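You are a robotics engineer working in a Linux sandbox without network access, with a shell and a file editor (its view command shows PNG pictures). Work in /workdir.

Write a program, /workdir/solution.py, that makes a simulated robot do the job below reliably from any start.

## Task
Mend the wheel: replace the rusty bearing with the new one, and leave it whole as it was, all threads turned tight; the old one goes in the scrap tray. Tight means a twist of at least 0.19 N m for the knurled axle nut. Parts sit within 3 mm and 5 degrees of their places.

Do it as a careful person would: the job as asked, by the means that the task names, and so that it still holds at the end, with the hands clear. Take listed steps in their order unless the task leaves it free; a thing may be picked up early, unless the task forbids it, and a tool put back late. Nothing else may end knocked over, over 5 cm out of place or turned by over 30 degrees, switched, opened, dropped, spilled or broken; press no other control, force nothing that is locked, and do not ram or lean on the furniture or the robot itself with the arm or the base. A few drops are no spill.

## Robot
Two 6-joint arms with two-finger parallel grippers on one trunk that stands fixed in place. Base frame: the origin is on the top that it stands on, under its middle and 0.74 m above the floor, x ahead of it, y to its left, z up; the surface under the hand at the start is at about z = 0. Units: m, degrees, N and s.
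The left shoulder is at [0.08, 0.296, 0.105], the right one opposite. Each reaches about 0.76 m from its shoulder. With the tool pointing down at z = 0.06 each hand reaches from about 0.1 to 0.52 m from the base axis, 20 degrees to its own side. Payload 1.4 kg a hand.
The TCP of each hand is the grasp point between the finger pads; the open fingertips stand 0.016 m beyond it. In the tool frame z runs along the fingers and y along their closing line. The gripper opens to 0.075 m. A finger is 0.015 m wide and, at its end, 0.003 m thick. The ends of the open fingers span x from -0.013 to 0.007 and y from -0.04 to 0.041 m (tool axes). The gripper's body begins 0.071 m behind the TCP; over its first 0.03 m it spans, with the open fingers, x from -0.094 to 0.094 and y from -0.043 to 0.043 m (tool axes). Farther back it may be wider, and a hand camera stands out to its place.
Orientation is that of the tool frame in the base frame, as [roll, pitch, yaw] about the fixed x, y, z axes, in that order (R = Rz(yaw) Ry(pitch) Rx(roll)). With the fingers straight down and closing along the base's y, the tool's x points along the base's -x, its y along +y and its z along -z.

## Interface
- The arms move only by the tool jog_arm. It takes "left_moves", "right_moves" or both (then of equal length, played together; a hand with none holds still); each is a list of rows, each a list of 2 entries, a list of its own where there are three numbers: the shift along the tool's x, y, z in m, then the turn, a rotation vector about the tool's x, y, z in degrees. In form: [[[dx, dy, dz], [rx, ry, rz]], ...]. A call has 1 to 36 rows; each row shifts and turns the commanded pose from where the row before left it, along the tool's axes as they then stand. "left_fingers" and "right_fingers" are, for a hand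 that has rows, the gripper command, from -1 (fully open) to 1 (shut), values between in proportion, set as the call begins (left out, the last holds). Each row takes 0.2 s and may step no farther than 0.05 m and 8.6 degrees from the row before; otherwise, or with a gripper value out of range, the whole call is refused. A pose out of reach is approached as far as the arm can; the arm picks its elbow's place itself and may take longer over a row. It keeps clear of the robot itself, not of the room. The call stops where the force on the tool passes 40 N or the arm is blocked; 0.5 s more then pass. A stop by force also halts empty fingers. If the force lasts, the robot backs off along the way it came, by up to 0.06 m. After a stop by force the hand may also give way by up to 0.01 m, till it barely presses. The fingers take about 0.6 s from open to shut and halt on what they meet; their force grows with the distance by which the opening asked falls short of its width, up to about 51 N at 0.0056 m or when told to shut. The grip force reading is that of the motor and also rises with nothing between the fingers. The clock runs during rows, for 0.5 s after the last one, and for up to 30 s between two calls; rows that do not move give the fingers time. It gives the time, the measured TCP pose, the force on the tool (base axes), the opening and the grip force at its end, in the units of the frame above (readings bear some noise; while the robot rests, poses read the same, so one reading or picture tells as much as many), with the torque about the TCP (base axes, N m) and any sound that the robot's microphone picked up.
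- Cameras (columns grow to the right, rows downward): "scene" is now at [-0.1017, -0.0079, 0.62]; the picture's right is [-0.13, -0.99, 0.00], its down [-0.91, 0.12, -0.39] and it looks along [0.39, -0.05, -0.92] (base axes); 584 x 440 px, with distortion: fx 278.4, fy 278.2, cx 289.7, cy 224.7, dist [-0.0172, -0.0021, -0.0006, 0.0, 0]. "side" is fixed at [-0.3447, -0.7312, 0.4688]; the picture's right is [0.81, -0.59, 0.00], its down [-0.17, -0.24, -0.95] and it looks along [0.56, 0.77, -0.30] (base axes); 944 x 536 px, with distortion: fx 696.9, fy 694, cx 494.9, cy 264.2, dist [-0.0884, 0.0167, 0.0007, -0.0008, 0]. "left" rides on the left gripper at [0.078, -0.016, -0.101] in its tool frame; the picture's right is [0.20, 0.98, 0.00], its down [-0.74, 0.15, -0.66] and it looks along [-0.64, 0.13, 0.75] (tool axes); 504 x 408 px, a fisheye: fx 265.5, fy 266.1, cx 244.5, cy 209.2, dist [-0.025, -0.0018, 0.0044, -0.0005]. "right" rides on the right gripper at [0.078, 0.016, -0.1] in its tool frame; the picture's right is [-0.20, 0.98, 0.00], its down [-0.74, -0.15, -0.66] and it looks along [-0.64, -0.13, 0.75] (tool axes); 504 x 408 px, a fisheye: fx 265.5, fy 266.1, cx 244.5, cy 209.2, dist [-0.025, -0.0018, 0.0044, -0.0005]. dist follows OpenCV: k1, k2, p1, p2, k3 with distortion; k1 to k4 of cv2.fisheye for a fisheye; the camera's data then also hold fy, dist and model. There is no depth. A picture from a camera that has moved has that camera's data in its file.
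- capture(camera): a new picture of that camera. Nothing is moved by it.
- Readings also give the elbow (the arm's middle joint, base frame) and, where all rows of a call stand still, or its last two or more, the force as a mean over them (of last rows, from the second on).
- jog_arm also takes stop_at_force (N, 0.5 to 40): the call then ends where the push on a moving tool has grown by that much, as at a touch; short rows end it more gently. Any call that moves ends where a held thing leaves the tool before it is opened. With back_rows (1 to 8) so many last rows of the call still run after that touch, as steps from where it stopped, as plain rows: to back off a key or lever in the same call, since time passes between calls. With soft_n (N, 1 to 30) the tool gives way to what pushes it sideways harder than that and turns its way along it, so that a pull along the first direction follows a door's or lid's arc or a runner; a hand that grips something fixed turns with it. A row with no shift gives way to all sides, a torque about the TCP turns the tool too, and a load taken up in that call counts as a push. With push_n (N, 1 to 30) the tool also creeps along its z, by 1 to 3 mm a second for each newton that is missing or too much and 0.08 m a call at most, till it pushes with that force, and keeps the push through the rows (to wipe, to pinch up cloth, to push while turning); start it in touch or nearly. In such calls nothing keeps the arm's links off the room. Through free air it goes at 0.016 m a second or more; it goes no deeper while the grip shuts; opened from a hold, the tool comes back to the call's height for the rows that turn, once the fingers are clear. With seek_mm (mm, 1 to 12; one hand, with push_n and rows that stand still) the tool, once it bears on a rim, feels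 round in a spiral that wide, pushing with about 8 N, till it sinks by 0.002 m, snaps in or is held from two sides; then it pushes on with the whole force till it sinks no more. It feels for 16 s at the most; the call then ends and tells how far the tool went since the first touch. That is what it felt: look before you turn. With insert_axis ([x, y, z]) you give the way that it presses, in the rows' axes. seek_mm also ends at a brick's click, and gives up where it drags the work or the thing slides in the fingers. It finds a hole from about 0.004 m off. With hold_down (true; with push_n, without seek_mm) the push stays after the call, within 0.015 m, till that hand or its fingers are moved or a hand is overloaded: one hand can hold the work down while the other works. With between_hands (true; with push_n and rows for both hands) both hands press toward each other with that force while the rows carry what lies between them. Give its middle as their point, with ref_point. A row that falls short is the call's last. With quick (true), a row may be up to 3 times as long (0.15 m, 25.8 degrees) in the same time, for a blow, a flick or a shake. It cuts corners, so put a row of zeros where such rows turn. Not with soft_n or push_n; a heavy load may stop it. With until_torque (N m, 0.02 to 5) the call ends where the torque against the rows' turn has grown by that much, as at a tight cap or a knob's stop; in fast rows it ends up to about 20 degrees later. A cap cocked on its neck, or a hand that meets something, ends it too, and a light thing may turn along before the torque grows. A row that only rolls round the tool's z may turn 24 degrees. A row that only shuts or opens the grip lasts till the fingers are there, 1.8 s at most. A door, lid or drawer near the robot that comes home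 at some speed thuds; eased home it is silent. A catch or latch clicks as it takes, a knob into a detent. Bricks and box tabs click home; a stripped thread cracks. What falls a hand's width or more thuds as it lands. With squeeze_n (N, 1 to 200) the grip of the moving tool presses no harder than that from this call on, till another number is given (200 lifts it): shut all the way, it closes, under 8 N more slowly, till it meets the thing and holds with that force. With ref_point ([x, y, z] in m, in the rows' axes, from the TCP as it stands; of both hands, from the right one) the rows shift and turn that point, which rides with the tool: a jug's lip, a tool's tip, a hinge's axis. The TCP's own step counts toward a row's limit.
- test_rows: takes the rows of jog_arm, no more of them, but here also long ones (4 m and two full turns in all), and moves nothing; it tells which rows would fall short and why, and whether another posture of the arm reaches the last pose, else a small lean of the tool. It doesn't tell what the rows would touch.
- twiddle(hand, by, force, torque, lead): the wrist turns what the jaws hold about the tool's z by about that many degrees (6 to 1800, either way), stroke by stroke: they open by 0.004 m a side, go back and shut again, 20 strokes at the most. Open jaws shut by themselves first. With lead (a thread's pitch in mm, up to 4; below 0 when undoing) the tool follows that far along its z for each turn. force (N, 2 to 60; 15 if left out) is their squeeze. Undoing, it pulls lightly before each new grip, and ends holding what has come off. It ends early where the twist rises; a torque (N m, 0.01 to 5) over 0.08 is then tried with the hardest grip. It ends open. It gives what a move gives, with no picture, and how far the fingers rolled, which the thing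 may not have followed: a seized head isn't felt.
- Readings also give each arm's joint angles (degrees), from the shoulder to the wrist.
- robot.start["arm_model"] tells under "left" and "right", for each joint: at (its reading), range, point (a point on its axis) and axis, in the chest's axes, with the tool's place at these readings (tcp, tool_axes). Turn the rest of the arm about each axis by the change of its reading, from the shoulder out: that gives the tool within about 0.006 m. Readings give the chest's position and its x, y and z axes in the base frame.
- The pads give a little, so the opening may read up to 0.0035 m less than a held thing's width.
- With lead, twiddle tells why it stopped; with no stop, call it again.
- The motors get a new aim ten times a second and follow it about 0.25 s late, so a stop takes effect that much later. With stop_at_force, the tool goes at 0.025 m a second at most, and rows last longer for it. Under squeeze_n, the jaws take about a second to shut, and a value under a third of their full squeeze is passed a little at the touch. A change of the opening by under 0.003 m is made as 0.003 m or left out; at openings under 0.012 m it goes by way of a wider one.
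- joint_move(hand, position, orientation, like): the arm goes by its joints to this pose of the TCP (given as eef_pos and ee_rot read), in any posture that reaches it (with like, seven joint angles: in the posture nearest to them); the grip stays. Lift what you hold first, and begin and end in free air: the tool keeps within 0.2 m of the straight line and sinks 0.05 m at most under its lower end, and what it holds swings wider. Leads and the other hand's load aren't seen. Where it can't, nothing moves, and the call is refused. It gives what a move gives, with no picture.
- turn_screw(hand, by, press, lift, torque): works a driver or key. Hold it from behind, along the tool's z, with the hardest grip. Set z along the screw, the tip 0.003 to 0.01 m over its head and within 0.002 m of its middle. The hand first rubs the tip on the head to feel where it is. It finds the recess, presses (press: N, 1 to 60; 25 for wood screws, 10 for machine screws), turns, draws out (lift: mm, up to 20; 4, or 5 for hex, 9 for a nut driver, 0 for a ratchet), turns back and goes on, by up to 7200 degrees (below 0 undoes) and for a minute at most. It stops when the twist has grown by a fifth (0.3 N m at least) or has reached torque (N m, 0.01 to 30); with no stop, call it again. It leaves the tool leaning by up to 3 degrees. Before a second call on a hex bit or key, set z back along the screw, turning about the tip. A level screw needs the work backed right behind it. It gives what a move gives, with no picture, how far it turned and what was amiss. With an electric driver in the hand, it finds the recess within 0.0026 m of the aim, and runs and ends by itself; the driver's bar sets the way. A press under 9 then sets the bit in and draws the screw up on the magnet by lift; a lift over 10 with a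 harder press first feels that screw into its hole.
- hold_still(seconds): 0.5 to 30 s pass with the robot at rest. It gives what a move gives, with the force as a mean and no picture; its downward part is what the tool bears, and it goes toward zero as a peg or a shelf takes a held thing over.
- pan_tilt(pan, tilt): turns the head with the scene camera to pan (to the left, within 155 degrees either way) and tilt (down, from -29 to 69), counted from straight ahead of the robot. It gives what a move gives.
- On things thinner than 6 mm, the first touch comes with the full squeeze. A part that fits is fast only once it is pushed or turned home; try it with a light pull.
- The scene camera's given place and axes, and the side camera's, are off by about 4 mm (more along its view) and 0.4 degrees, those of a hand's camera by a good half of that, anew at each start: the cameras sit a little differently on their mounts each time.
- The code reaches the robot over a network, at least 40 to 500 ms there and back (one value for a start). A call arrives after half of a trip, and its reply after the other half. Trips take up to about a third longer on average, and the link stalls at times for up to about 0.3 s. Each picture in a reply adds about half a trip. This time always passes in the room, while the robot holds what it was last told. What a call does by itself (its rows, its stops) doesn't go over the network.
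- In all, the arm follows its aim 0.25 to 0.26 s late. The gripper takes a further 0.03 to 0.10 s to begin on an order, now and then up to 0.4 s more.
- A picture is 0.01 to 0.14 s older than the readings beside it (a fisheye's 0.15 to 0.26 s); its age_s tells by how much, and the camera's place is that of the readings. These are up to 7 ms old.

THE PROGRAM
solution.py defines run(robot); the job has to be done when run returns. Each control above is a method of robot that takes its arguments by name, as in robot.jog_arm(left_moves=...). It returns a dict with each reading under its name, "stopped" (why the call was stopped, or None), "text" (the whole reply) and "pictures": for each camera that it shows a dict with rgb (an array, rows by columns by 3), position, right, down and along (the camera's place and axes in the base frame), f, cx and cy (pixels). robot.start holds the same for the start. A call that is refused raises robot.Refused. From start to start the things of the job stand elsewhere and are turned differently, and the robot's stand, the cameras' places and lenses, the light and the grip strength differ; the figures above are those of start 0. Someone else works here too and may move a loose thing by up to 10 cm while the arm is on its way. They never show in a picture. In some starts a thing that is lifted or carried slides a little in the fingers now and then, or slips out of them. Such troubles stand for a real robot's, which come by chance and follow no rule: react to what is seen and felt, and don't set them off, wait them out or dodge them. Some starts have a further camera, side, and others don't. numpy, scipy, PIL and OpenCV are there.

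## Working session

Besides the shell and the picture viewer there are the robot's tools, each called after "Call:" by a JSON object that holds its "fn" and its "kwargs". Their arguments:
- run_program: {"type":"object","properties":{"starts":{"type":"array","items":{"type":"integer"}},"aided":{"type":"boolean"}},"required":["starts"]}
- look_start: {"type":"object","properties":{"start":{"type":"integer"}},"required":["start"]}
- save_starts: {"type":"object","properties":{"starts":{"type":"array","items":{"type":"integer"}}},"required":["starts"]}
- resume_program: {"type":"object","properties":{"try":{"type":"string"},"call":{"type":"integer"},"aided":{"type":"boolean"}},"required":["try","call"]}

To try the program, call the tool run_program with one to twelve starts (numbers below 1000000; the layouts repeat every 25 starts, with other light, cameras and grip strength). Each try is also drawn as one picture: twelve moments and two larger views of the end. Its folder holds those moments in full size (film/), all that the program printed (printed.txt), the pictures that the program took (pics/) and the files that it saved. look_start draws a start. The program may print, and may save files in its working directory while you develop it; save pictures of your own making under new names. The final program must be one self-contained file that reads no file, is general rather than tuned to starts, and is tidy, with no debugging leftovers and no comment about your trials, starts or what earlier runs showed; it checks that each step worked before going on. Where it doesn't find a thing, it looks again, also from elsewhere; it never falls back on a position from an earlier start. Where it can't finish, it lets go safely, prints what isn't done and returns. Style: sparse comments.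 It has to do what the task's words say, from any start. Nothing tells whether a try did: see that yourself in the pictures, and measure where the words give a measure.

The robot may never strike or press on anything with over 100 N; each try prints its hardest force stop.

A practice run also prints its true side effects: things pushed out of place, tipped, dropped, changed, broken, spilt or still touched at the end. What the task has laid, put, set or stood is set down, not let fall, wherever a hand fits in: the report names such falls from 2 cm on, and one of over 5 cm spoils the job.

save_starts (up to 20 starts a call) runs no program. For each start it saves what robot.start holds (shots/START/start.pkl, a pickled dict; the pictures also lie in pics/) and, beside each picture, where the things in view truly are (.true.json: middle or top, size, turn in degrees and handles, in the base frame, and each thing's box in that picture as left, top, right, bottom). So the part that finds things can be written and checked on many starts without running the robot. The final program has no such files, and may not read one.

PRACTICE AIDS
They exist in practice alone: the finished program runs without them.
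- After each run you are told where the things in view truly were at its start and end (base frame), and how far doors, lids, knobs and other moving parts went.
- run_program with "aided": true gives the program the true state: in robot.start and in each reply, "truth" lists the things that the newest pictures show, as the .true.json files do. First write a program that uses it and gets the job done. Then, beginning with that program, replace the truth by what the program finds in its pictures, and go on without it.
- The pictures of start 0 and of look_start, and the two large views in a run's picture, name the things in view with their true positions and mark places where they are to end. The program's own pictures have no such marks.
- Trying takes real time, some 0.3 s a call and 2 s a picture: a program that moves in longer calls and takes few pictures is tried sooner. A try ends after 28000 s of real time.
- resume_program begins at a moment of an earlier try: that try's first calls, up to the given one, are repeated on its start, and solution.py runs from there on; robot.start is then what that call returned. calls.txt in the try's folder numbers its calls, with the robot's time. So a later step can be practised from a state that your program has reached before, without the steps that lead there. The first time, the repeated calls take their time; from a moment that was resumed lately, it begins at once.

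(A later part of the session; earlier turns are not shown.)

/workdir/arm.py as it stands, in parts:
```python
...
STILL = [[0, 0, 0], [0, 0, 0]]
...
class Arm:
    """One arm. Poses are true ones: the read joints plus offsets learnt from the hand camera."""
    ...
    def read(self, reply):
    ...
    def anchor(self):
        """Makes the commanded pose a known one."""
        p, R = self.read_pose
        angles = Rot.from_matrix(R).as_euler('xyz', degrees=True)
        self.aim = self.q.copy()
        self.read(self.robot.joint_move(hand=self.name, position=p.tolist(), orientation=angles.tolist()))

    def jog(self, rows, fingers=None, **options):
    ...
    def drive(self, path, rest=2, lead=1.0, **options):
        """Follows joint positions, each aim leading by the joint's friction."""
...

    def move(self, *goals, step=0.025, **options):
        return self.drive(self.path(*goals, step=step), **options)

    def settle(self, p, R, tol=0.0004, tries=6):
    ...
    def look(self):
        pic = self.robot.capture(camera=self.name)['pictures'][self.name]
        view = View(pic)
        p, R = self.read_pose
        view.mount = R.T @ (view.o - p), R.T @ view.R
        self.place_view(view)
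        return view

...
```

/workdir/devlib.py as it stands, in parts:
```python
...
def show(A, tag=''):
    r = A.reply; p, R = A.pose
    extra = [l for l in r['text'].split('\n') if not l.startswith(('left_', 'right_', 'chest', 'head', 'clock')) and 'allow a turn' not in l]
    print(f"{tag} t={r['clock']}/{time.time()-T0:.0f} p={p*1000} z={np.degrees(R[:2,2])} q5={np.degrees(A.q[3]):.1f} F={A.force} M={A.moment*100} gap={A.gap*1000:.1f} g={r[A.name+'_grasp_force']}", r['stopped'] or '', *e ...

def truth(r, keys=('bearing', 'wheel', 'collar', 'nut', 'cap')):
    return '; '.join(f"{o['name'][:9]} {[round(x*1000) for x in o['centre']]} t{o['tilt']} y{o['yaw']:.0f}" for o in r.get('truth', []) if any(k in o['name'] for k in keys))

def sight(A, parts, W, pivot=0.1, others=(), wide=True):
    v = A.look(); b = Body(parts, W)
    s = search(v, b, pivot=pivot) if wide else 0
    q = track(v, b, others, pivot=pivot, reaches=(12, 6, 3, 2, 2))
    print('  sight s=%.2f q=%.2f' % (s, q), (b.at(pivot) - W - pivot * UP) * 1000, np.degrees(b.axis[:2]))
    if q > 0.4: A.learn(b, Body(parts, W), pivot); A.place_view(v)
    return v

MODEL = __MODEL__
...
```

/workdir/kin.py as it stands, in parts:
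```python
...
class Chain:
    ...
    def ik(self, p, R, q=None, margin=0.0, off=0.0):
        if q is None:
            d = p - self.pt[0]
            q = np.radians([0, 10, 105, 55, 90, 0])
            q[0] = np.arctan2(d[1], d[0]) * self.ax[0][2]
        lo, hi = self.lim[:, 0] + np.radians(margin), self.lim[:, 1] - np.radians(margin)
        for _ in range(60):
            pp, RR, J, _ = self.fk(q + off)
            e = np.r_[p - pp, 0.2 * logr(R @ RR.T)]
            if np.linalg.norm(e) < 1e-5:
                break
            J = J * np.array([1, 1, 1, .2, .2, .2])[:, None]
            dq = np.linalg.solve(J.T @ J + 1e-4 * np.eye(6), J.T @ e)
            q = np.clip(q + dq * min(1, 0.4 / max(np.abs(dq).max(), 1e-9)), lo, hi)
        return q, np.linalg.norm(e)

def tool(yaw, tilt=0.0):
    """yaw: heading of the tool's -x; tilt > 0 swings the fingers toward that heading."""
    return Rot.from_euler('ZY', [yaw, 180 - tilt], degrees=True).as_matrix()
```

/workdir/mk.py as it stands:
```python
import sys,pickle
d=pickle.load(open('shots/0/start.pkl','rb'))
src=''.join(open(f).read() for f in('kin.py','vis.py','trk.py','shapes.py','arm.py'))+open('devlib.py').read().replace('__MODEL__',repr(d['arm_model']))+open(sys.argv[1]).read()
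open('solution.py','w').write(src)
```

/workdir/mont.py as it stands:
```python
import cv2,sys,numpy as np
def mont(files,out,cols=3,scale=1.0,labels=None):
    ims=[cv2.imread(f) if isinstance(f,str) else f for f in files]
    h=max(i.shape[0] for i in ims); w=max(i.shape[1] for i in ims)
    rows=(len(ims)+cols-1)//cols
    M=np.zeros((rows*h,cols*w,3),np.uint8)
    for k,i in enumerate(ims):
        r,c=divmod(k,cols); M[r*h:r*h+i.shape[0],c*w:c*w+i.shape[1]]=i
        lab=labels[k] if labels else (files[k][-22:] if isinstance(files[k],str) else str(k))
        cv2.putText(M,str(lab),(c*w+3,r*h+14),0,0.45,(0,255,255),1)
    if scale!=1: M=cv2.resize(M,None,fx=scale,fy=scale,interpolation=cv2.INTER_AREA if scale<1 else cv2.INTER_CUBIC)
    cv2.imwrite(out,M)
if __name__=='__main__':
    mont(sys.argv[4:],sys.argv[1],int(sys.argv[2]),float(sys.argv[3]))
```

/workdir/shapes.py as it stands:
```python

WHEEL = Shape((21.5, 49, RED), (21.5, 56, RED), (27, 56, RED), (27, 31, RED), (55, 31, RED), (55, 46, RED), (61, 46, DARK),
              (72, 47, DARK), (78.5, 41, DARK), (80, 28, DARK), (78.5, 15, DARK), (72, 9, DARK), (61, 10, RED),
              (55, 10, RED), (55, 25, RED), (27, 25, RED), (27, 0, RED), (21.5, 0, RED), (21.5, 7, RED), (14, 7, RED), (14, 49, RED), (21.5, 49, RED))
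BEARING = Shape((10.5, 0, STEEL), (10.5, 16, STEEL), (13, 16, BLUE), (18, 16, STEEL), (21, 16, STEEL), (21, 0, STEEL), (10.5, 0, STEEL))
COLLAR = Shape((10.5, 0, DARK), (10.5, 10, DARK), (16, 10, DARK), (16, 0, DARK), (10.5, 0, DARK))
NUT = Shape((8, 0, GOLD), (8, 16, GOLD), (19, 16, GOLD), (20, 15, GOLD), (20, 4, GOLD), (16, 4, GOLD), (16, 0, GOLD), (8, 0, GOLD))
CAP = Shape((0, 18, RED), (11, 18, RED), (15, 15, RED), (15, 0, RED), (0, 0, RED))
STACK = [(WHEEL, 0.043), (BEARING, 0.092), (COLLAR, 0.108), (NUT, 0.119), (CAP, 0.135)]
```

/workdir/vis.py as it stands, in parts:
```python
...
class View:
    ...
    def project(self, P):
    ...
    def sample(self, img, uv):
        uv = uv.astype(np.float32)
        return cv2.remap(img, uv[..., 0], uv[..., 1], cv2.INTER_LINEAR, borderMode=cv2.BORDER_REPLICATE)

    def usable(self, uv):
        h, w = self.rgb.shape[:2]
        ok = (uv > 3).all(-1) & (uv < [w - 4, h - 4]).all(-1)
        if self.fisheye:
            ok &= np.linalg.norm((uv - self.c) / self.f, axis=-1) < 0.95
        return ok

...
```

Call:
{"fn": "run_program", "kwargs": {"starts": [0], "aided": true}}

```text
start 0: the program crashed; ended at 214 s after 104 calls; force stops 0; side effects: outer bearing is still touched; picture: runs/012_start0/film.png
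truly, at the start (base frame, m): bearing middle [0.041, -0.127, 0.008], turned -161.0 degrees; sack truck wheel middle [0.165, 0.05, 0.071], turned -90.0 degrees; bearing middle [0.165, 0.05, 0.1], turned -90.0 degrees; spacer collar middle [0.165, 0.05, 0.113], turned -90.0 degrees; knurled axle nut middle [0.165, 0.05, 0.127], turned -90.0 degrees; hub cap middle [0.165, 0.05, 0.144], turned -90.0 degrees; scrap tray inside top [0.26, -0.22, 0.004], turned -90.0 degrees; leaflet middle [0.398, 0.096, 0.133], turned -91.0 degrees; scrap tray middle [0.26, -0.22, 0.018], turned -90.0 degrees; deadbolt middle [0.665, -0.01, 0.01], turned -11.0 degrees
truly, at the end (base frame, m): bearing middle [0.041, -0.127, 0.008], turned -161.0 degrees; sack truck wheel middle [0.165, 0.05, 0.071], turned -90.0 degrees; bearing middle [0.179, 0.196, 0.019], turned -62.0 degrees; spacer collar middle [0.269, 0.387, 0.005], turned 0.0 degrees; knurled axle nut middle [0.272, 0.317, 0.008], turned -38.0 degrees; hub cap middle [0.265, 0.25, 0.009], turned -36.0 degrees; scrap tray inside top [0.26, -0.22, 0.004], turned -90.0 degrees; scrap tray middle [0.26, -0.22, 0.018], turned -90.0 degrees; leaflet middle [0.412, 0.095, 0.133], turned -94.0 degrees; deadbolt middle [0.665, -0.01, 0.01], turned -11.0 degrees
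.  5.] gap=74.9 g=0.1 
  sight s=0.79 q=0.80 [ 0.3  0.2 -0.2] [-0.3  0.1]
  sight s=0.73 q=0.62 [0.6 0.3 0. ] [0.1 0.2]
at t=200.3/270 p=[165.2  50.  118.3] z=[ 0.1 -0. ] q5=74.9 F=[ 0.7 -5.7  2.1] M=[-7.  5. -5.] gap=74.9 g=0.1 
grip t=202.1/272 p=[167.2  51.4 118.5] z=[0.4 0.4] q5=75.1 F=[ 1.  -2.9  1.2] M=[ 4. -2. -2.] gap=40.8 g=51.2 
STATE gripped [1.1833116728161717, 0.040903090450807415, 0.39044182287742807, -0.26746215923080247, 2.354748217203097, -0.21189447817061932] [65.74713338081054, 8.615794255965447, 96.56586164771076, 75.29809961796931, 88.20542443267773, 0.6743686089391248]
lift t=204.3/277 p=[165.4  50.3 127.1] z=[0.2 0.2] q5=77.0 F=[ 0.   2.1 -5.2] M=[-3. -6.  3.] gap=40.8 g=50.6 
lift t=206.6/281 p=[166.6  49.8 148.6] z=[-0.1  0.1] q5=82.0 F=[-4.5  6.3 -5. ] M=[-2. -7. -5.] gap=40.8 g=50.9 
lift t=209.0/285 p=[166.9  47.  172.6] z=[ 0.4 -0.4] q5=87.1 F=[-1.   5.5 -4.5] M=[-8.  2. -4.] gap=40.8 g=51.0 
    bearing [41, -127, 8] t0 y-161; sack truc [165, 50, 71] t0 y-90; bearing [165, 46, 154] t1 y-89; spacer co [269, 387, 5] t0 y0; knurled a [272, 317, 8] t0 y-38; hub cap [265, 250, 9] t0 y-36
over t=213.1/292 p=[180.5 198.2  40. ] z=[ 0.  -0.1] q5=57.3 F=[-1.  -2.3  1.4] M=[9. 0. 7.] gap=40.8 g=51.0 
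Traceback (most recent call last):
  File "solution.py", line 541, in run
    park(P,zg-foot,tilt)
    ~~~~^^^^^^^^^^^^^^^^
  File "solution.py", line 501, in park
    L.move((P+[0,0,h-0.003],R1),step=0.005); show(L,'down')
    ~~~~~~^^^^^^^^^^^^^^^^^^^^^^^^^^^^^^^^^
  File "solution.py", line 429, in move
    return self.drive(self.path(*goals, step=step), **options)
           ~~~~~~~~~~^^^^^^^^^^^^^^^^^^^^^^^^^^^^^^^^^^^^^^^^^
  File "solution.py", line 401, in drive
    reply = self.jog(rows[i:i + 36], **options)
  File "solution.py", line 383, in jog
    raise Trouble(reply['stopped'] or reply['text'][-400:])
<run_path>.Trouble: orce: [-0.6, -0.8, -0.2]
right_moment: [-0.01, 0.03, -0.05]
right_finger_gap: 0.0749
right_grasp_force: 0.0
right_joint angles: [0.5, 25.4, 0.0, 73.5, 81.7, 89.3, 0.6]
right_elbow: [0.1929, -0.2991, 0.344]
left joints allow a turn about the tool's z of: [0.0, -130.0]
chest position: [0.0001, 0.0001, 0.105]
chest axes: [[1.0, 0.0, 0.0], [0.0, 1.0, 0.0], [0.0, 0.0, 1.0]]
head pan, tilt: [-7.7, 66.8]
```

```bash
cd /workdir; cut -c1-220 runs/012_start0/printed.txt | head -130
```

```text
 t=6.7/5 p=[165.6  50.7 210.5] z=[  7.7 -18. ] q5=74.1 F=[-1.1  5.  -4.6] M=[ 3.  8. -4.] gap=74.9 g=0.0 
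  sight s=0.66 q=0.81 [-8.2  6.9 -5.9] [ 2.9 -1.1]
 t=9.7/10 p=[164.3  49.6 180.7] z=[ 2.  -5.6] q5=82.7 F=[-3.6  4.8 -4.4] M=[ -4. -10.  -4.] gap=74.9 g=0.0 
  sight s=0.79 q=0.81 [-0.6  0.9  0.1] [ 0.4 -0.2]
[ 1.4  0.5 -0.1  0.2  2.3 -0.4]
 t=12.9/14 p=[165.9  52.  156.4] z=[0.3 0.1] q5=83.1 F=[-0.9 -0.4  2.3] M=[-3.  5.  5.] gap=74.9 g=0.2 
grip t=14.7/17 p=[166.6  52.4 155.9] z=[0.4 0.4] q5=83.2 F=[-0.8 -0.6  2.5] M=[-3. -6.  0.] gap=28.8 g=51.0 
 t=17.3/20 p=[165.6  48.4 178.8] z=[ 1.8 -4.3] q5=83.8 F=[ 3.7 -5.3  4. ] M=[ 8. -1. -4.] gap=28.8 g=51.1  heard: pop
over t=22.1/29 p=[267.9 249.7  40.4] z=[-0.1  0.2] q5=55.7 F=[-2.5  0.   7.3] M=[ 12. -57.   7.] gap=28.8 g=51.2 
down t=24.8/34 p=[266.7 250.2  23.7] z=[-0.1  0.3] q5=51.6 F=[-4.1 -2.4  8.6] M=[ 20. -73.   6.] gap=28.8 g=51.2 
open t=26.6/37 p=[266.2 250.1  24. ] z=[-0.2  0.3] q5=51.7 F=[-1.1 -0.4  0. ] M=[-1.  2.  2.] gap=74.6 g=0.1 
back t=33.2/45 p=[164.9  51.3 180.4] z=[ 2.3 -5.8] q5=82.6 F=[-1.1  6.1 -5.1] M=[-3. -7.  7.] gap=74.6 g=0.1 
  sight s=0.77 q=0.83 [-1.4 -0.6 -0.1] [ 0.2 -0.2]
at t=39.4/52 p=[165.5  48.8 138.6] z=[-0.2  0.1] q5=78.6 F=[ 2.8 -5.1  2.9] M=[4. 7. 7.] gap=74.6 g=0.0 
[ 75.2  -0.1 101.2  78.6  87.4 -85.5]
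turn 87.4 t=42.8/56 p=[166.5  54.  137.1] z=[1.2 0.6] q5=78.1 F=[ 2.8 -0.9  2.4] M=[-35.   0.  -8.] gap=38.2 g=49.3 
[ 57.1   0.  101.3  78.1  89.   78.6]
at t=46.9/60 p=[167.5  49.2 143.6] z=[ 0.7 -0.3] q5=78.9 F=[ 1.9 -4.4  2.7] M=[ 4. -5.  0.] gap=60.0 g=0.1 
    knurled a [165, 50, 127] t0 y98
turn 90.1 t=50.4/68 p=[164.9  52.6 140.3] z=[0.1 0.9] q5=79.5 F=[ 2.2 -0.7  1.1] M=[-76. -17. -10.] gap=38.4 g=50.3 
at t=53.8/71 p=[167.6  49.3 145.5] z=[ 0.7 -0.3] q5=79.3 F=[ 2.  -5.3  3.4] M=[ 0. -2.  1.] gap=60.2 g=0.1 
turn 87.6 t=57.2/75 p=[165.3  53.2 142.2] z=[0.1 0.3] q5=79.4 F=[ 1.9 -1.9  3.2] M=[-51.  -6.  -8.] gap=38.6 g=51.2 
at t=61.2/79 p=[167.4  49.5 146.3] z=[ 0.5 -0.2] q5=79.7 F=[ 2.9 -4.1  3. ] M=[ 0. -2.  0.] gap=59.5 g=0.0 
turn 90.4 t=64.8/82 p=[164.7  52.9 142.6] z=[0.1 0.5] q5=79.7 F=[ 2.  -1.   1.8] M=[-63.  -7.  -9.] gap=38.9 g=50.2 
at t=68.6/86 p=[167.3  48.9 144.8] z=[0.4 0.1] q5=79.7 F=[ 2.2 -4.3  3.2] M=[ 4. -3.  8.] gap=60.0 g=0.0 
turn 87.6 t=71.8/89 p=[165.2  53.3 142.6] z=[0.3 0.5] q5=79.6 F=[ 2.8 -0.5  1. ] M=[-64. -16.  -4.] gap=39.1 g=50.8 
at t=75.9/94 p=[168.1  51.4 147.4] z=[ 0.6 -0.2] q5=79.9 F=[ 3.3 -3.4  2.3] M=[ 0. -3.  0.] gap=60.0 g=0.0 
    knurled a [165, 50, 130] t0 y116
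turn 87.7 t=79.3/100 p=[164.2  52.6 144.1] z=[0.1 0.6] q5=80.1 F=[ 1.6 -3.2  2. ] M=[-44.  -9.  -9.] gap=38.9 g=50.8 
at t=83.3/105 p=[166.6  48.7 148.9] z=[ 0.7 -0.4] q5=80.0 F=[ 1.5 -3.8  3.2] M=[-4. -5.  3.] gap=59.8 g=0.1 
turn 92.0 t=86.8/110 p=[165.9  53.3 145.8] z=[0.5 0.6] q5=80.3 F=[ 2.  -0.6  2.8] M=[-50. -21.  -7.] gap=38.2 g=50.3 
at t=90.2/114 p=[168.1  50.  149.2] z=[ 0.7 -0.1] q5=80.4 F=[ 1.7 -4.8  2.4] M=[ 5. -6.  2.] gap=60.2 g=0.1 
turn 90.6 t=93.5/119 p=[164.7  53.  146. ] z=[0.  0.5] q5=80.5 F=[ 1.2 -1.5  2.3] M=[-43.  -4.  -8.] gap=38.4 g=49.4 
at t=97.2/124 p=[167.7  49.6 148.7] z=[0.3 0.2] q5=80.7 F=[ 3.  -4.6  3.7] M=[ 7. -1.  3.] gap=60.2 g=0.0 
turn 87.8 t=100.4/128 p=[165.4  53.6 146.3] z=[0.2 0.5] q5=80.5 F=[ 1.7 -0.8  1.7] M=[-62.  -4.  -7.] gap=38.9 g=49.9 
pull t=102.4/131 p=[164.4  53.1 146.8] z=[-0.1  1.3] q5=81.4 F=[-0.4  1.9 -9. ] M=[-65.  -5.  -8.] gap=38.6 g=50.3 
    knurled a [165, 50, 134] t0 y140
at t=106.5/135 p=[167.5  48.  150.3] z=[ 0.5 -0.1] q5=80.7 F=[ 2.  -4.9  3.1] M=[7. 2. 3.] gap=59.8 g=0.0 
turn 87.6 t=109.7/139 p=[165.2  53.1 147.5] z=[0.5 0.6] q5=80.7 F=[ 1.  -0.7  2.3] M=[-60. -16.  -3.] gap=39.1 g=51.4 
pull t=111.7/141 p=[166.3  54.  147.8] z=[0.1 1.5] q5=81.8 F=[ -4.3   4.3 -11.1] M=[-52. -25. -10.] gap=39.1 g=50.8 
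    knurled a [165, 50, 134] t0 y-32
at t=115.1/147 p=[166.4  50.  150.8] z=[ 0.4 -0.1] q5=80.9 F=[ 1.9 -4.5  3. ] M=[1. 0. 5.] gap=60.0 g=0.0 
turn 88.1 t=118.3/151 p=[165.8  53.5 148.5] z=[0.5 0.5] q5=80.8 F=[ 2.8 -2.3  3.3] M=[-30.   2.  -7.] gap=38.6 g=51.0 
pull t=120.3/154 p=[166.2  54.2 148.8] z=[0.3 1.1] q5=81.6 F=[ -4.3   4.3 -11.6] M=[-45. -17. -12.] gap=38.6 g=51.0 
    knurled a [165, 50, 135] t0 y156
at t=124.2/159 p=[167.3  50.2 152.2] z=[ 0.5 -0.3] q5=81.0 F=[ 2.3 -3.3  3.2] M=[ 5. -3.  4.] gap=59.8 g=0.1 
turn 88.1 t=127.5/164 p=[165.3  53.  149.4] z=[0.4 0.6] q5=81.2 F=[ 2.7 -3.2  5.4] M=[-11.   3.  -2.] gap=38.2 g=50.9 
pull t=129.5/167 p=[165.7  50.5 153.7] z=[-0.2  0.7] q5=82.5 F=[-1.9  0.6 -5. ] M=[-5. -5. -2.] gap=38.2 g=51.1 
    knurled a [165, 47, 140] t0 y-17
STATE nut free [1.177622786090791, 0.3280362368687817, 0.04059983548945273, 0.12575424679334743, 2.407372085193263, -0.18387699233477253] [56.331910978904865, -1.047193897357634, 96.80199413692586, 82.67607275862375, 86.
lift t=132.1/172 p=[164.5  50.2 173.7] z=[0.  0.1] q5=86.5 F=[-1.9  2.6 -5.8] M=[ 1. -9. -5.] gap=38.2 g=51.1 
    knurled a [165, 47, 160] t0 y-16
over t=143.8/192 p=[270.8 320.2  34.8] z=[0.4 0. ] q5=53.9 F=[ 0.4 -0.1  2.4] M=[ 5. 10. -1.] gap=38.2 g=51.0 
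down t=146.2/195 p=[270.4 319.7  19.2] z=[ 0.1 -0.2] q5=50.3 F=[-0.7 -0.2  4.6] M=[ 4. 10. -6.] gap=38.2 g=50.7 
open t=148.4/198 p=[270.1 319.6  19.5] z=[ 0.  -0.2] q5=50.4 F=[-0.1 -0.8 -0.1] M=[ 0. -1. -1.] gap=74.9 g=0.1 
back t=156.1/205 p=[166.   49.9 182.1] z=[ 2.3 -5.6] q5=83.2 F=[-1.2  5.2 -5.4] M=[-3. -7.  1.] gap=74.9 g=0.1 
  sight s=0.72 q=0.71 [-0.3 -0.1  0.2] [ 0.3 -0.8]
  sight s=0.68 q=0.63 [-0.5  0.1  0.3] [ 0.2 -0.4]
at t=166.0/218 p=[166.7  49.8 126.3] z=[ 0.1 -0.1] q5=76.8 F=[ 2.6 -5.4  3.4] M=[ 1.  6. -6.] gap=74.9 g=0.0 
grip t=167.8/221 p=[168.1  50.4 126.3] z=[0.5 0.1] q5=76.8 F=[ 2.  -5.7  2.9] M=[ 4.  2. -8.] gap=30.7 g=50.9 
STATE gripped [1.0827101669452717, -0.106089637865269, 0.5761597746581215, -0.40276794655970705, 2.4076901446133574, -0.4669658050154666] [65.73000037453536, 8.733938934987309, 94.48270617728429, 76.0402678323855, 88.151
lift t=169.9/226 p=[165.   49.4 137.5] z=[ 0.  -0.3] q5=79.2 F=[ 1.1  2.8 -4. ] M=[ -4. -11.  -7.] gap=30.7 g=50.7 
lift t=172.2/229 p=[165.9  50.6 158.2] z=[0.2 0. ] q5=84.2 F=[-3.1  6.5 -5. ] M=[-8.  2.  9.] gap=30.7 g=50.8 
lift t=174.2/232 p=[165.6  50.  171.5] z=[ 0.1 -0.1] q5=87.3 F=[-1.4  7.  -4.3] M=[ -4. -10.  -5.] gap=30.7 g=50.6 
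    bearing [41, -127, 8] t0 y-161; sack truc [165, 50, 71] t0 y-90; bearing [165, 50, 100] t0 y-90; spacer co [163, 49, 158] t0 y-90; knurled a [272, 317, 8] t0 y-38; hub cap [265, 250, 9] t0 y-36
over t=180.8/246 p=[269.8 390.   34.1] z=[0.3 0. ] q5=54.5 F=[-0.9 -0.3  1.5] M=[ 6.  8. -4.] gap=30.7 g=50.4 
down t=183.2/249 p=[269.8 390.   15.6] z=[-0.1  0.1] q5=50.3 F=[-1.   0.6  2.2] M=[-7.  4.  2.] gap=30.7 g=50.8 
open t=184.6/250 p=[269.7 390.   15.5] z=[-0.1  0.1] q5=50.3 F=[-0.5  0.4  3. ] M=[-6.  1.  6.] gap=74.9 g=0.2 
back t=193.0/259 p=[164.4  50.2 180.2] z=[ 2.4 -5.6] q5=83.3 F=[-2.1  6.  -5.3] M=[-1. -8.  5.] gap=74.9 g=0.1 
  sight s=0.79 q=0.80 [ 0.3  0.2 -0.2] [-0.3  0.1]
  sight s=0.73 q=0.62 [0.6 0.3 0. ] [0.1 0.2]
at t=200.3/270 p=[165.2  50.  118.3] z=[ 0.1 -0. ] q5=74.9 F=[ 0.7 -5.7  2.1] M=[-7.  5. -5.] gap=74.9 g=0.1 
grip t=202.1/272 p=[167.2  51.4 118.5] z=[0.4 0.4] q5=75.1 F=[ 1.  -2.9  1.2] M=[ 4. -2. -2.] gap=40.8 g=51.2 
STATE gripped [1.1833116728161717, 0.040903090450807415, 0.39044182287742807, -0.26746215923080247, 2.354748217203097, -0.21189447817061932] [65.74713338081054, 8.615794255965447, 96.56586164771076, 75.29809961796931, 88
lift t=204.3/277 p=[165.4  50.3 127.1] z=[0.2 0.2] q5=77.0 F=[ 0.   2.1 -5.2] M=[-3. -6.  3.] gap=40.8 g=50.6 
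lift t=206.6/281 p=[166.6  49.8 148.6] z=[-0.1  0.1] q5=82.0 F=[-4.5  6.3 -5. ] M=[-2. -7. -5.] gap=40.8 g=50.9 
lift t=209.0/285 p=[166.9  47.  172.6] z=[ 0.4 -0.4] q5=87.1 F=[-1.   5.5 -4.5] M=[-8.  2. -4.] gap=40.8 g=51.0 
    bearing [41, -127, 8] t0 y-161; sack truc [165, 50, 71] t0 y-90; bearing [165, 46, 154] t1 y-89; spacer co [269, 387, 5] t0 y0; knurled a [272, 317, 8] t0 y-38; hub cap [265, 250, 9] t0 y-36
over t=213.1/292 p=[180.5 198.2  40. ] z=[ 0.  -0.1] q5=57.3 F=[-1.  -2.3  1.4] M=[9. 0. 7.] gap=40.8 g=51.0 
Traceback (most recent call last):
  File "solution.py", line 541, in run
    park(P,zg-foot,tilt)
    ~~~~^^^^^^^^^^^^^^^^
  File "solution.py", line 501, in park
    L.move((P+[0,0,h-0.003],R1),step=0.005); show(L,'down')
    ~~~~~~^^^^^^^^^^^^^^^^^^^^^^^^^^^^^^^^^
  File "solution.py", line 429, in move
    return self.drive(self.path(*goals, step=step), **options)
           ~~~~~~~~~~^^^^^^^^^^^^^^^^^^^^^^^^^^^^^^^^^^^^^^^^^
  File "solution.py", line 401, in drive
    reply = self.jog(rows[i:i + 36], **options)
  File "solution.py", line 383, in jog
    raise Trouble(reply['stopped'] or reply['text'][-400:])
<run_path>.Trouble: orce: [-0.6, -0.8, -0.2]
right_moment: [-0.01, 0.03, -0.05]
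right_finger_gap: 0.0749
right_grasp_force: 0.0
right_joint angles: [0.5, 25.4, 0.0, 73.5, 81.7, 89.3, 0.6]
right_elbow: [0.1929, -0.2991, 0.344]
left joints allow a turn about the tool's z of: [0.0, -130.0]
chest position: [0.0001, 0.0001, 0.105]
chest axes: [[1.0, 0.0, 0.0], [0.0, 1.0, 0.0], [0.0, 0.0, 1.0]]
head pan, tilt: [-7.7, 66.8]
```

```bash
cd /workdir && cat > top.py <<'EOF'
from dv import *
def ortho(v,rgb,z=0,res=0.004,xr=(-0.15,0.65),yr=(-0.65,0.95)):
    X,Y=np.meshgrid(np.arange(xr[1],xr[0],-res),np.arange(yr[1],yr[0],-res),indexing='ij')
    uv=v.project(np.stack([X,Y,X*0+z],-1)); im=v.sample(rgb,uv); im[~v.usable(uv)]=0
    return im
if __name__=='__main__':
    ims=[]
    for s in range(25):
        d=pickle.load(open(f'shots/{s}/start.pkl','rb')); p=d['pictures']['scene']; v=View(p)
        im=ortho(v,np.ascontiguousarray(p['rgb'][...,::-1]))
        for y in (-0.5,0.5,0.7): cv2.line(im,(int((0.95-y)/0.004),0),(int((0.95-y)/0.004),199),(0,255,0))
        for x in (0,0.3): cv2.line(im,(0,int((0.65-x)/0.004)),(399,int((0.65-x)/0.004)),(0,255,0))
        ims.append(im)
    mont(ims,'m.png',4,1.0)
EOF
python3 top.py
```

```text
(no output)
```

View /workdir/m.png

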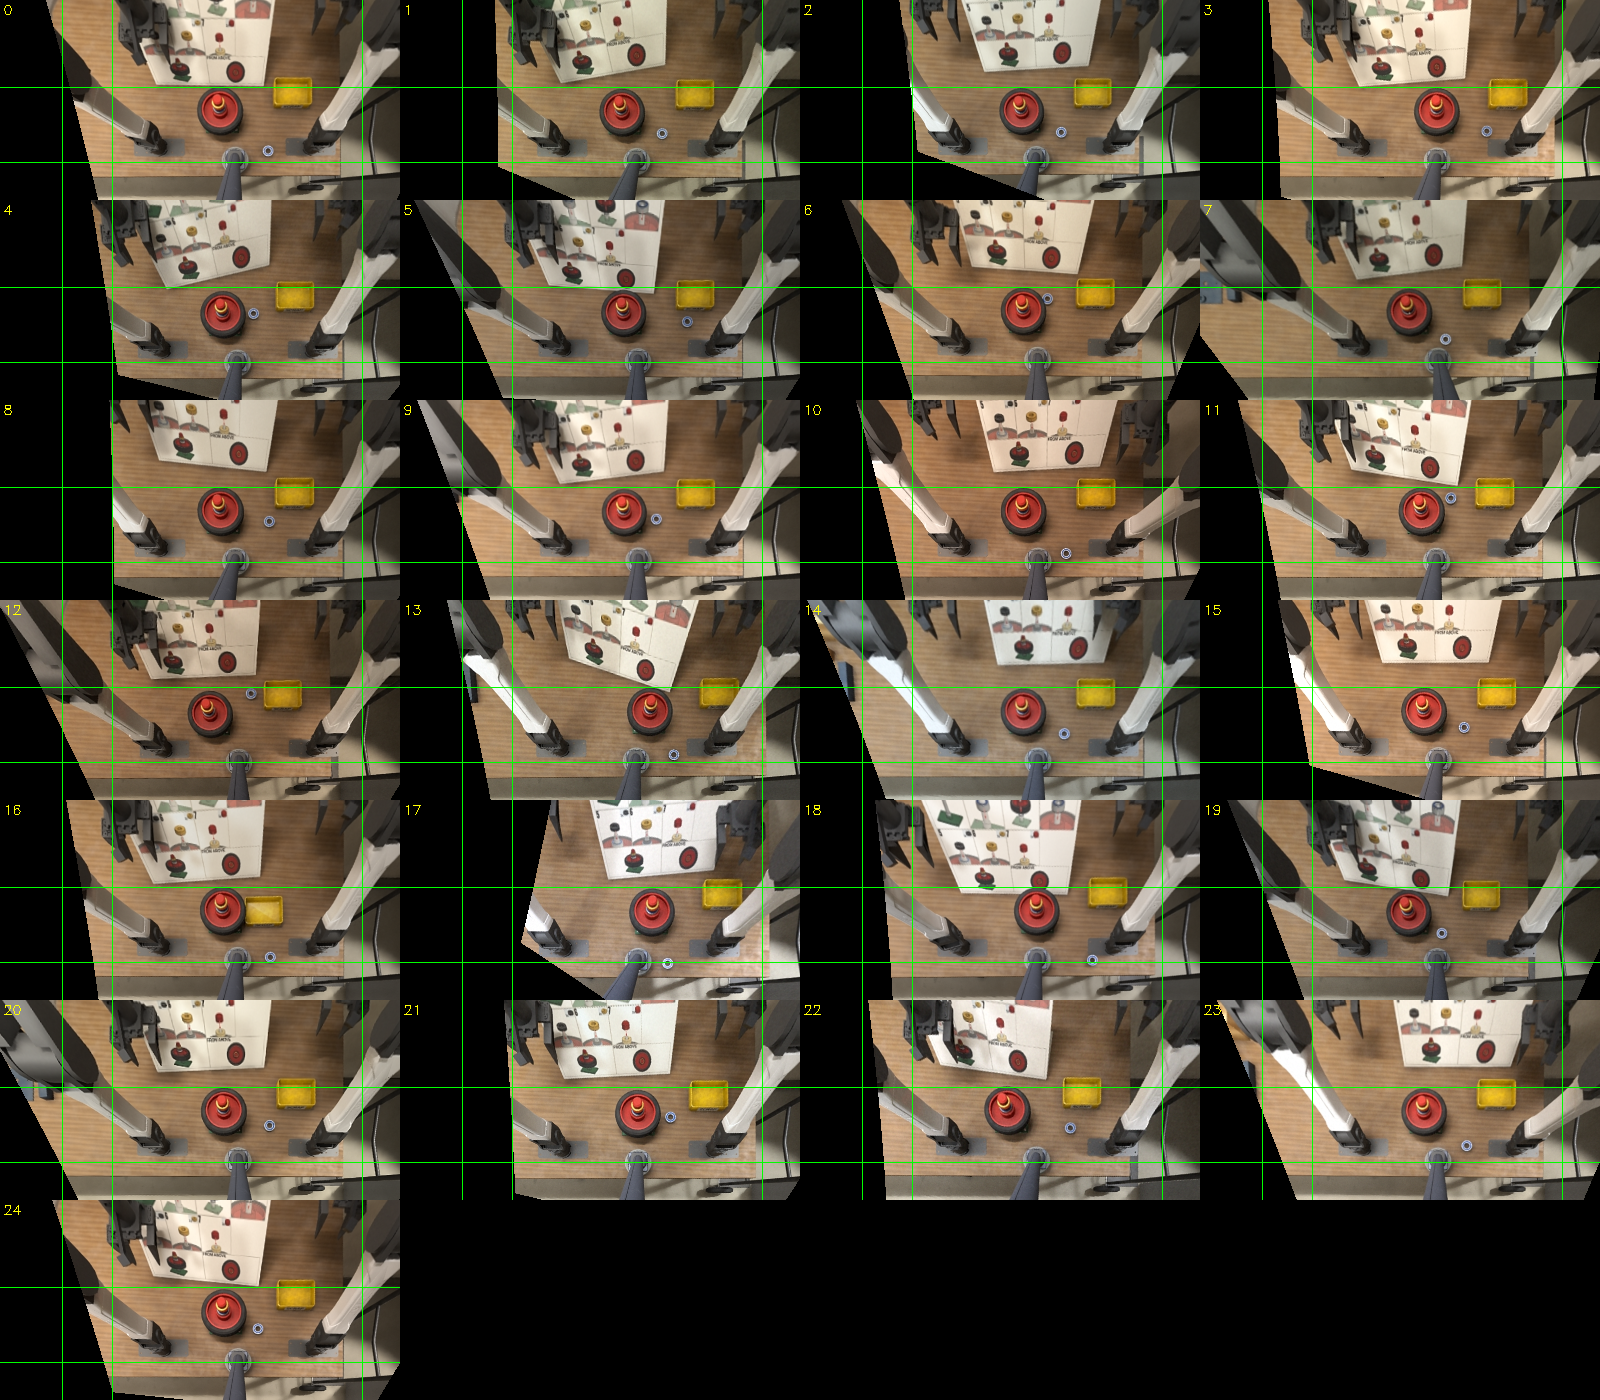

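```bash
cd /workdir && cat > reach.py <<'EOF'
from dv import *
d=pickle.load(open('shots/0/start.pkl','rb'))
ch={n:Chain(d['arm_model'][n],np.array(d['chest position'])) for n in('left','right')}
print(np.degrees(ch['right'].lim)); print(ch['right'].pt, ch['right'].ax)
def margin(c,p,R,q=None):
    lim=c.lim.copy(); 
    q,m=c.ik(p,R,q,margin=-30)
    if m>1e-3: return -99,q
    return np.degrees(np.minimum(q-lim[:,0],lim[:,1]-q).min()),q
for n in('left','right'):
  for y in(-0.05,0,0.05,0.1):
    c=ch[n]; W=np.array([0.165,y,0]); az=np.degrees(np.arctan2(y-c.pt[0][1],0.165-c.pt[0][0]))
    out=[]
    for tilt in(-15,-20,-25,-30,-40):
        best=[]
        for sg in(1,-1):
            b=(-99,0,None)
            for dy in range(60,135,3):
                q=np.radians([az,10,100,60,90,sg*dy])
                m1,q1=margin(c,W+[0,0,0.17],tool(az+sg*dy,tilt),q); m2,q2=margin(c,W+[0,0,0.05],tool(az+sg*dy,tilt),q1)
                if min(m1,m2)>b[0]: b=(min(m1,m2),sg*dy,q1)
            best.append('%d:%.0f'%(b[1],b[0]))
        out.append('t%d '%tilt+'/'.join(best))
    print(n,y,'az%.0f'%az,'  '.join(out))
EOF
python3 reach.py
```

```text
[[-148.  173.]
 [ -88.  118.]
 [   2.  175.]
 [ -88.   88.]
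 [   2.  178.]
 [-118.  118.]]
[[ 0.06  -0.3    0.064]
 [ 0.08  -0.3    0.105]
 [ 0.193 -0.299  0.343]
 [ 0.445 -0.296  0.365]
 [ 0.483 -0.296  0.29 ]
 [ 0.443 -0.296  0.256]] [[ 0.     0.     1.   ]
 [-0.009  1.     0.   ]
 [-0.009  1.     0.   ]
 [-0.009  1.     0.   ]
 [-1.    -0.009  0.011]
 [-0.011  0.012 -1.   ]]
left -0.05 az-73 t-15 120:9/-105:4  t-20 120:12/-99:2  t-25 120:14/-96:-0  t-30 117:16/-96:-0  t-40 117:20/-93:-5
left 0 az-71 t-15 120:10/-111:7  t-20 120:13/-105:6  t-25 120:15/-102:6  t-30 120:17/-99:4  t-40 120:21/-96:0
left 0.05 az-67 t-15 123:10/-120:9  t-20 123:12/-114:9  t-25 126:14/-111:9  t-30 126:17/-105:6  t-40 126:20/-102:4
left 0.1 az-62 t-15 129:7/-129:7  t-20 132:9/-126:8  t-25 132:12/-120:8  t-30 132:13/-114:6  t-40 132:15/-111:5
right -0.05 az67 t-15 87:1/-87:1  t-20 87:-0/-87:-0  t-25 87:-1/-87:-1  t-30 87:-3/-87:-3  t-40 96:-0/-96:-0
right 0 az71 t-15 87:-0/-87:-0  t-20 87:-1/-87:-1  t-25 87:-2/-87:-2  t-30 87:-4/-87:-4  t-40 90:-5/-90:-5
right 0.05 az73 t-15 87:-4/-87:-4  t-20 87:-5/-87:-5  t-25 87:-6/-87:-6  t-30 87:-7/-87:-7  t-40 72:-27/-72:-27
right 0.1 az75 t-15 0:-99/0:-99  t-20 87:-14/-87:-14  t-25 87:-15/-87:-15  t-30 81:-29/-81:-29  t-40 84:-26/-84:-26
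```

```bash
cd /workdir && cat > reach.py <<'EOF'
from dv import *
np.set_printoptions(precision=1, suppress=True, linewidth=200)
d=pickle.load(open('shots/0/start.pkl','rb'))
ch={n:Chain(d['arm_model'][n],np.array(d['chest position'])) for n in('left','right')}
print(ch['left'].ax); print(np.degrees(ch['left'].lim).T)
def margin(c,p,R,q=None):
    lim=c.lim.copy(); 
    q,m=c.ik(p,R,q,margin=-40)
    if m>1e-3: return -99,q
    return np.degrees(np.minimum(q-lim[:,0],lim[:,1]-q).min()),q
c=ch['right']
for y in(-0.05,0.05,0.1):
    W=np.array([0.165,y,0]); az=np.degrees(np.arctan2(y-c.pt[0][1],0.165-c.pt[0][0]))
    for tilt in(-20,-30):
        for dy in (0,60,90,105,120,135):
            q=np.radians([az,10,100,60,90,dy])
            m1,q1=margin(c,W+[0,0,0.17],tool(az+dy,tilt),q); m2,q2=margin(c,W+[0,0,0.05],tool(az+dy,tilt),q1)
            print(y,tilt,dy,'%.0f %.0f'%(m1,m2),np.degrees(q1),np.degrees(q2))
EOF
python3 reach.py
```

```text
[[ 0.   0.  -1. ]
 [ 0.2  1.   0. ]
 [ 0.2  1.   0. ]
 [ 0.2  1.   0. ]
 [ 1.  -0.2  0. ]
 [-0.   0.   1. ]]
[[-148.  -88.    2.  -88.    2. -118.]
 [ 173.  118.  175.   88.  178.  118.]]
-0.05 -20 0 -18 8 [ 67.2  28.5  65.2 106.2  90.   -0. ] [67.2 30.2 90.2 79.6 90.  -0. ]
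-0.05 -20 60 -9 18 [ 82.1  17.3  80.5  96.5 104.  -43.3] [ 82.1  20.8 103.7  70.  104.  -43.3]
-0.05 -20 90 -99 -99 [ 95.1 -17.7 113.9  92.3 106.8 158. ] [ 95.6 -13.6 139.2  63.9 107.5 158. ]
-0.05 -20 105 -99 -99 [ 93.9 -20.2 117.4  86.6 109.5 158. ] [ 94.  -16.  142.5  57.5 109.5 158. ]
-0.05 -20 120 -99 -99 [ 91.2 -23.  120.1  80.4 109.8 158. ] [ 91.2 -18.8 145.3  51.  109.8 158. ]
-0.05 -20 135 -99 -99 [ 87.1 -25.6 121.9  74.7 108.  158. ] [ 87.1 -21.7 147.5  45.2 108.  158. ]
-0.05 -30 0 -28 -1 [ 67.2  37.4  56.9 115.7  90.   -0. ] [67.2 39.4 81.1 89.5 90.  -0. ]
-0.05 -30 60 -14 12 [ 84.8  23.4  77.4 102.2 109.7 -38.4] [ 84.8  28.1  98.5  76.5 109.7 -38.4]
-0.05 -30 90 -99 -99 [ 98.6 -16.3 114.8  95.8 112.1 158. ] [100.4  -9.9 139.5  67.3 114.4 158. ]
-0.05 -30 105 -99 -99 [ 99.6 -20.3 121.4  88.  118.3 158. ] [ 99.7 -13.5 145.2  57.8 118.5 158. ]
-0.05 -30 120 -99 -99 [ 97.4 -25.  126.1  78.7 120.  158. ] [ 97.4 -18.  150.1  47.6 120.  158. ]
-0.05 -30 135 -99 -99 [ 93.4 -29.8 129.5  69.4 118.2 158. ] [ 93.4 -23.1 154.2  38.  118.2 158. ]
0.05 -20 0 -99 -99 [ 73.3  61.8   8.3 128.   90.   -0. ] [ 73.3  87.9 -19.7 128.   90.   -0. ]
0.05 -20 60 -23 8 [ 84.9  44.3  38.7 110.5 104.8 -46.6] [ 84.9  40.6  72.9  80.1 104.8 -46.6]
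0.05 -20 90 -99 -99 [ 93.5   3.5  96.5  86.6 108.5 158. ] [ 93.6   8.4 119.2  59.4 108.7 158. ]
0.05 -20 105 -99 -99 [ 92.1   0.8 100.6  79.7 109.9 158. ] [ 92.1   6.1 123.1  52.  110.  158. ]
0.05 -20 120 -99 -99 [ 89.9  -2.  104.1  73.  109.4 158. ] [ 89.9   3.7 126.5  44.9 109.4 158. ]
0.05 -20 135 -99 -99 [ 86.9  -4.6 106.7  67.  106.9 158. ] [ 86.9   1.2 129.3  38.7 106.9 158. ]
0.05 -30 0 -99 -99 [ 73.3  65.4   8.3 128.   90.   -0. ] [ 73.3  76.7  10.7 122.1  90.   -0. ]
0.05 -30 60 -99 -99 [ 87.2  64.1   5.7 128.  111.1 -42. ] [ 87.2  96.5 -35.2 128.  111.1 -42. ]
0.05 -30 90 -99 -99 [ 96.9   4.6  98.6  88.6 116.3 158. ] [ 97.3  11.4 119.8  61.7 117.3 158. ]
0.05 -30 105 -99 -99 [ 96.1   0.6 105.4  78.1 119.7 158. ] [ 96.2   8.1 126.   50.2 119.8 158. ]
0.05 -30 120 -99 -99 [ 94.1  -4.  111.1  67.3 119.6 158. ] [ 94.1   4.4 131.6  38.4 119.6 158. ]
0.05 -30 135 -99 -99 [ 90.8  -8.4 115.6  57.7 116.3 158. ] [ 90.8   0.4 136.5  28.  116.3 158. ]
0.1 -20 0 -99 -99 [ 75.3  63.6   8.3 125.3  90.   -0. ] [ 75.3  75.6   8.3 115.1  90.   -0. ]
0.1 -20 60 -99 -3 [ 85.9  57.4  16.6 117.5 105.5 -48.3] [ 85.7  54.5  48.1  90.7 105.1 -47.8]
0.1 -20 90 -99 -99 [ 92.9  14.4  84.   87.4 108.9 158. ] [ 93.   18.4 106.8  60.9 109.1 158. ]
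0.1 -20 105 -99 -99 [ 91.6  11.5  88.9  80.  110.  158. ] [ 91.7  16.  111.1  53.2 110.  158. ]
0.1 -20 120 -99 -99 [ 89.7   8.5  92.9  72.8 109.2 158. ] [ 89.7  13.6 114.9  45.8 109.2 158. ]
0.1 -20 135 -99 -99 [ 87.    5.9  96.1  66.6 106.6 158. ] [ 87.   11.2 118.   39.4 106.6 158. ]
0.1 -30 0 -99 -99 [ 75.3  66.9   8.3 128.   90.   -0. ] [ 75.3  78.5   8.3 121.   90.   -0. ]
0.1 -30 60 -99 -33 [ 88.1  62.7  11.8 124.3 112.6 -44.5] [ 87.8  82.7  -2.9 121.5 111.6 -43.4]
0.1 -30 90 -99 -99 [ 96.   15.4  86.5  88.7 117.3 158. ] [ 96.2  21.1 107.4  62.9 117.9 158. ]
0.1 -30 105 -99 -99 [ 95.1  11.   94.2  77.3 119.9 158. ] [ 95.1  17.7 114.2  50.7 119.9 158. ]
0.1 -30 120 -99 -99 [ 93.2   6.4 100.7  65.9 119.3 158. ] [ 93.2  14.  120.3  38.6 119.3 158. ]
0.1 -30 135 -99 -99 [ 90.2   2.  105.9  55.9 115.6 158. ] [ 90.2  10.2 125.6  27.9 115.6 158. ]
```

```bash
cd /workdir && python3 - <<'EOF'
s=open('kin.py').read()
s=s.replace('''            d = p - self.pt[0]
            q = np.radians([0, 10, 105, 55, 90, 0])
            q[0] = np.arctan2(d[1], d[0]) * self.ax[0][2]
''','''            d = p - 0.15 * R[:, 2] - 0.044 * R[:, 0] - self.pt[0]
            heading = np.arctan2(d[1], d[0])
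            twist = (np.arctan2(-R[0, 1], R[1, 1]) - heading + np.pi) % (2 * np.pi) - np.pi
            q = np.r_[heading * np.sign(self.ax[0][2]), np.radians([10, 105, 55, 90]), twist * np.sign(self.ax[5][2])]
''')
open('kin.py','w').write(s)
EOF
cat > reach.py <<'EOF'
from dv import *
np.set_printoptions(precision=1, suppress=True, linewidth=200)
d=pickle.load(open('shots/0/start.pkl','rb'))
ch={n:Chain(d['arm_model'][n],np.array(d['chest position'])) for n in('left','right')}
def margin(c,p,R,q=None):
    lim=c.lim.copy(); 
    q,m=c.ik(p,R,q,margin=-30)
    if m>1e-3: return -99,q
    return np.degrees(np.minimum(q-lim[:,0],lim[:,1]-q).min()),q
if __name__=='__main__':
 for n in('left','right'):
  for y in(-0.05,0,0.05,0.1):
    c=ch[n]; W=np.array([0.165,y,0]); az=np.degrees(np.arctan2(y-c.pt[0][1],0.165-c.pt[0][0]))
    out=[]
    for tilt in(-15,-20,-25,-30,-40):
        best=[]
        for sg in(1,-1):
            b=(-99,0,None)
            for dy in range(90,145,3):
                m1,q1=margin(c,W+[0,0,0.17],tool(az+sg*dy,tilt)); m2,q2=margin(c,W+[0,0,0.05],tool(az+sg*dy,tilt),q1)
                if min(m1,m2)>b[0]: b=(min(m1,m2),sg*dy,q1)
            best.append('%d:%.0f'%(b[1],b[0]))
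        out.append('t%d '%tilt+'/'.join(best))
    print(n,y,'az%.0f'%az,'  '.join(out))
EOF
python3 reach.py
```

```text
left -0.05 az-73 t-15 120:9/-120:9  t-20 120:12/-120:12  t-25 120:14/-120:14  t-30 117:16/-117:16  t-40 117:20/-117:20
left 0 az-71 t-15 120:10/-120:10  t-20 120:13/-120:13  t-25 120:15/-120:15  t-30 120:17/-120:17  t-40 120:21/-120:21
left 0.05 az-67 t-15 123:10/-123:10  t-20 123:12/-123:12  t-25 126:14/-126:14  t-30 126:17/-126:17  t-40 126:20/-126:20
left 0.1 az-62 t-15 129:7/-129:7  t-20 132:9/-132:9  t-25 132:12/-132:12  t-30 132:13/-132:13  t-40 135:17/-135:17
right -0.05 az67 t-15 123:10/-123:10  t-20 123:12/-123:12  t-25 126:14/-126:14  t-30 126:17/-126:17  t-40 126:20/-126:20
right 0 az71 t-15 120:10/-120:10  t-20 120:13/-120:13  t-25 120:15/-120:15  t-30 120:17/-120:17  t-40 120:21/-120:21
right 0.05 az73 t-15 120:10/-120:10  t-20 120:12/-120:12  t-25 120:14/-120:14  t-30 117:16/-117:16  t-40 117:20/-117:20
right 0.1 az75 t-15 120:6/-120:6  t-20 120:10/-120:10  t-25 120:11/-120:11  t-30 117:14/-117:14  t-40 117:19/-117:19
```

```bash
cd /workdir && tail -4 runs/012_start0/calls.txt; python3 - <<'EOF'
s=open('/workdir/arm.py').read()
s=s.replace('''    def move(''','''    def glide(self, *goals, **options):
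        """Goes by the joints through the goal poses."""
        q0, out = self.q, []
        for p, R in goals:
            q1 = self.chain.ik(p, R, None, 1.0, self.off)[0]
            n = int(np.degrees(np.abs(q1 - q0)).sum() / 6.5) + 1
            out += [q0 + s * (q1 - q0) for s in np.arange(1, n + 1) / n]
            q0 = q1
        return self.drive(out, **options)

    def move(''')
open('/workdir/arm.py','w').write(s)
EOF
cat > e11.py <<'EOF'
def run(robot):
    L=Arm(robot,'left',MODEL['left']); L.anchor()
    L.off=np.radians([1.1833, 0.0409, 0.3904, -0.2675, 2.3547, -0.2119]); L.cov*=0.05
    A=Arm(robot,'right',MODEL['right']); A.anchor()
    W=np.array([0.165,0.05,0]); az=L.heading(W)
    ALL=('bearing', 'wheel', 'collar', 'nut', 'cap')
    def tr(keys=ALL): 
        t=robot.capture(camera='side'); print('   ',truth(t,keys))
    def state(tag):
        for a in (L,A): print('STATE',tag,a.name,np.degrees(a.off).round(3).tolist(),np.degrees(a.aim).round(3).tolist())
    P=np.array([0.25,0.46,0]); R1=tool(L.heading(P))
    L.move((np.array([0.22,0.22,0.08]),tool(-30)),(np.array([0.25,0.3,0.08]),tool(0)),(P+[0,0,0.08],R1),(P+[0,0,0.04],R1),step=0.035)
    L.move((P+[0,0,0.023],R1),step=0.005); show(L,'down')
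    L.jog([STILL]*2,fingers=-1); L.move((P+[0,0,0.1],R1))
    ar=A.heading(W); RT=tool(ar-120,-25)
    A.move((np.array([0.3,-0.28,0.19]),tool(0,15)))
    A.glide((np.array([0.2,-0.05,0.21]),RT)); show(A); print(np.degrees(A.q))
    A.move((W+[0,0,0.2],RT)); show(A)
    sight(A,STACK[:1],W,pivot=0.09)
    A.move((W+[0,0,0.17],RT)); show(A)
    sight(A,STACK[:1],W,pivot=0.09); print(np.degrees(A.off))
    A.move((np.array([0.2,-0.12,0.2]),RT)); show(A)
    R=tool(az,15)
    L.glide((np.array([0.24,0.22,0.19]),tool(-25,10)),(W+[0,0,0.19],R)); 
    sight(L,STACK[:1],W,pivot=0.09)
    G=W+[0,0,0.087]-0.008*R[:,2]
    L.move((G+[0,0,0.015],R),step=0.015); sight(L,STACK[:1],W,pivot=0.09)
    L.move((G,R),step=0.005); L.settle(G,R,tol=0.0008,tries=3); show(L,'at')
    L.jog([STILL]*4,fingers=1); show(L,'grip'); L.look()
    for dz in (0.01,0.03,0.07,0.115):
        L.move((G+[0,0,dz],R),step=0.008); show(L,'lift %g'%(G[2]+dz)); print(np.degrees(L.aim-L.q))
    L.look(); A.look(); tr()
    P=np.array([0.12,0.57,0]); R1=tool(L.heading(P),15); h=G[2]-0.043
    L.glide((np.array([0.25,0.25,0.2]),tool(-15,15)),(P+[0,0,0.17],R1)); show(L)
    L.move((P+[0,0,h+0.015],R1)); show(L); L.look()
    L.move((P+[0,0,h],R1),step=0.005); show(L,'down')
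    robot.capture(camera='scene'); tr()
    log=[]
    for p,Rr in (([0.2,-0.08,0.15],tool(ar,20)),([0.18,-0.02,0.19],tool(ar,20)),([0.2,-0.05,0.21],RT),([0.165,0.05,0.2],RT),([0.165,0.05,0.17],RT)):
        A.glide((np.array(p),Rr)); show(A); v=A.look(); log.append((v.o,v.R,A.q.copy(),A.off.copy()))
    pickle.dump(log,open('log.pkl','wb'))
    state('end')
EOF
python3 mk.py e11.py
```

```text
101 209.1 s capture
102 209.4 s capture
103 213.1 s jog_arm
104 214.3 s jog_arm
```

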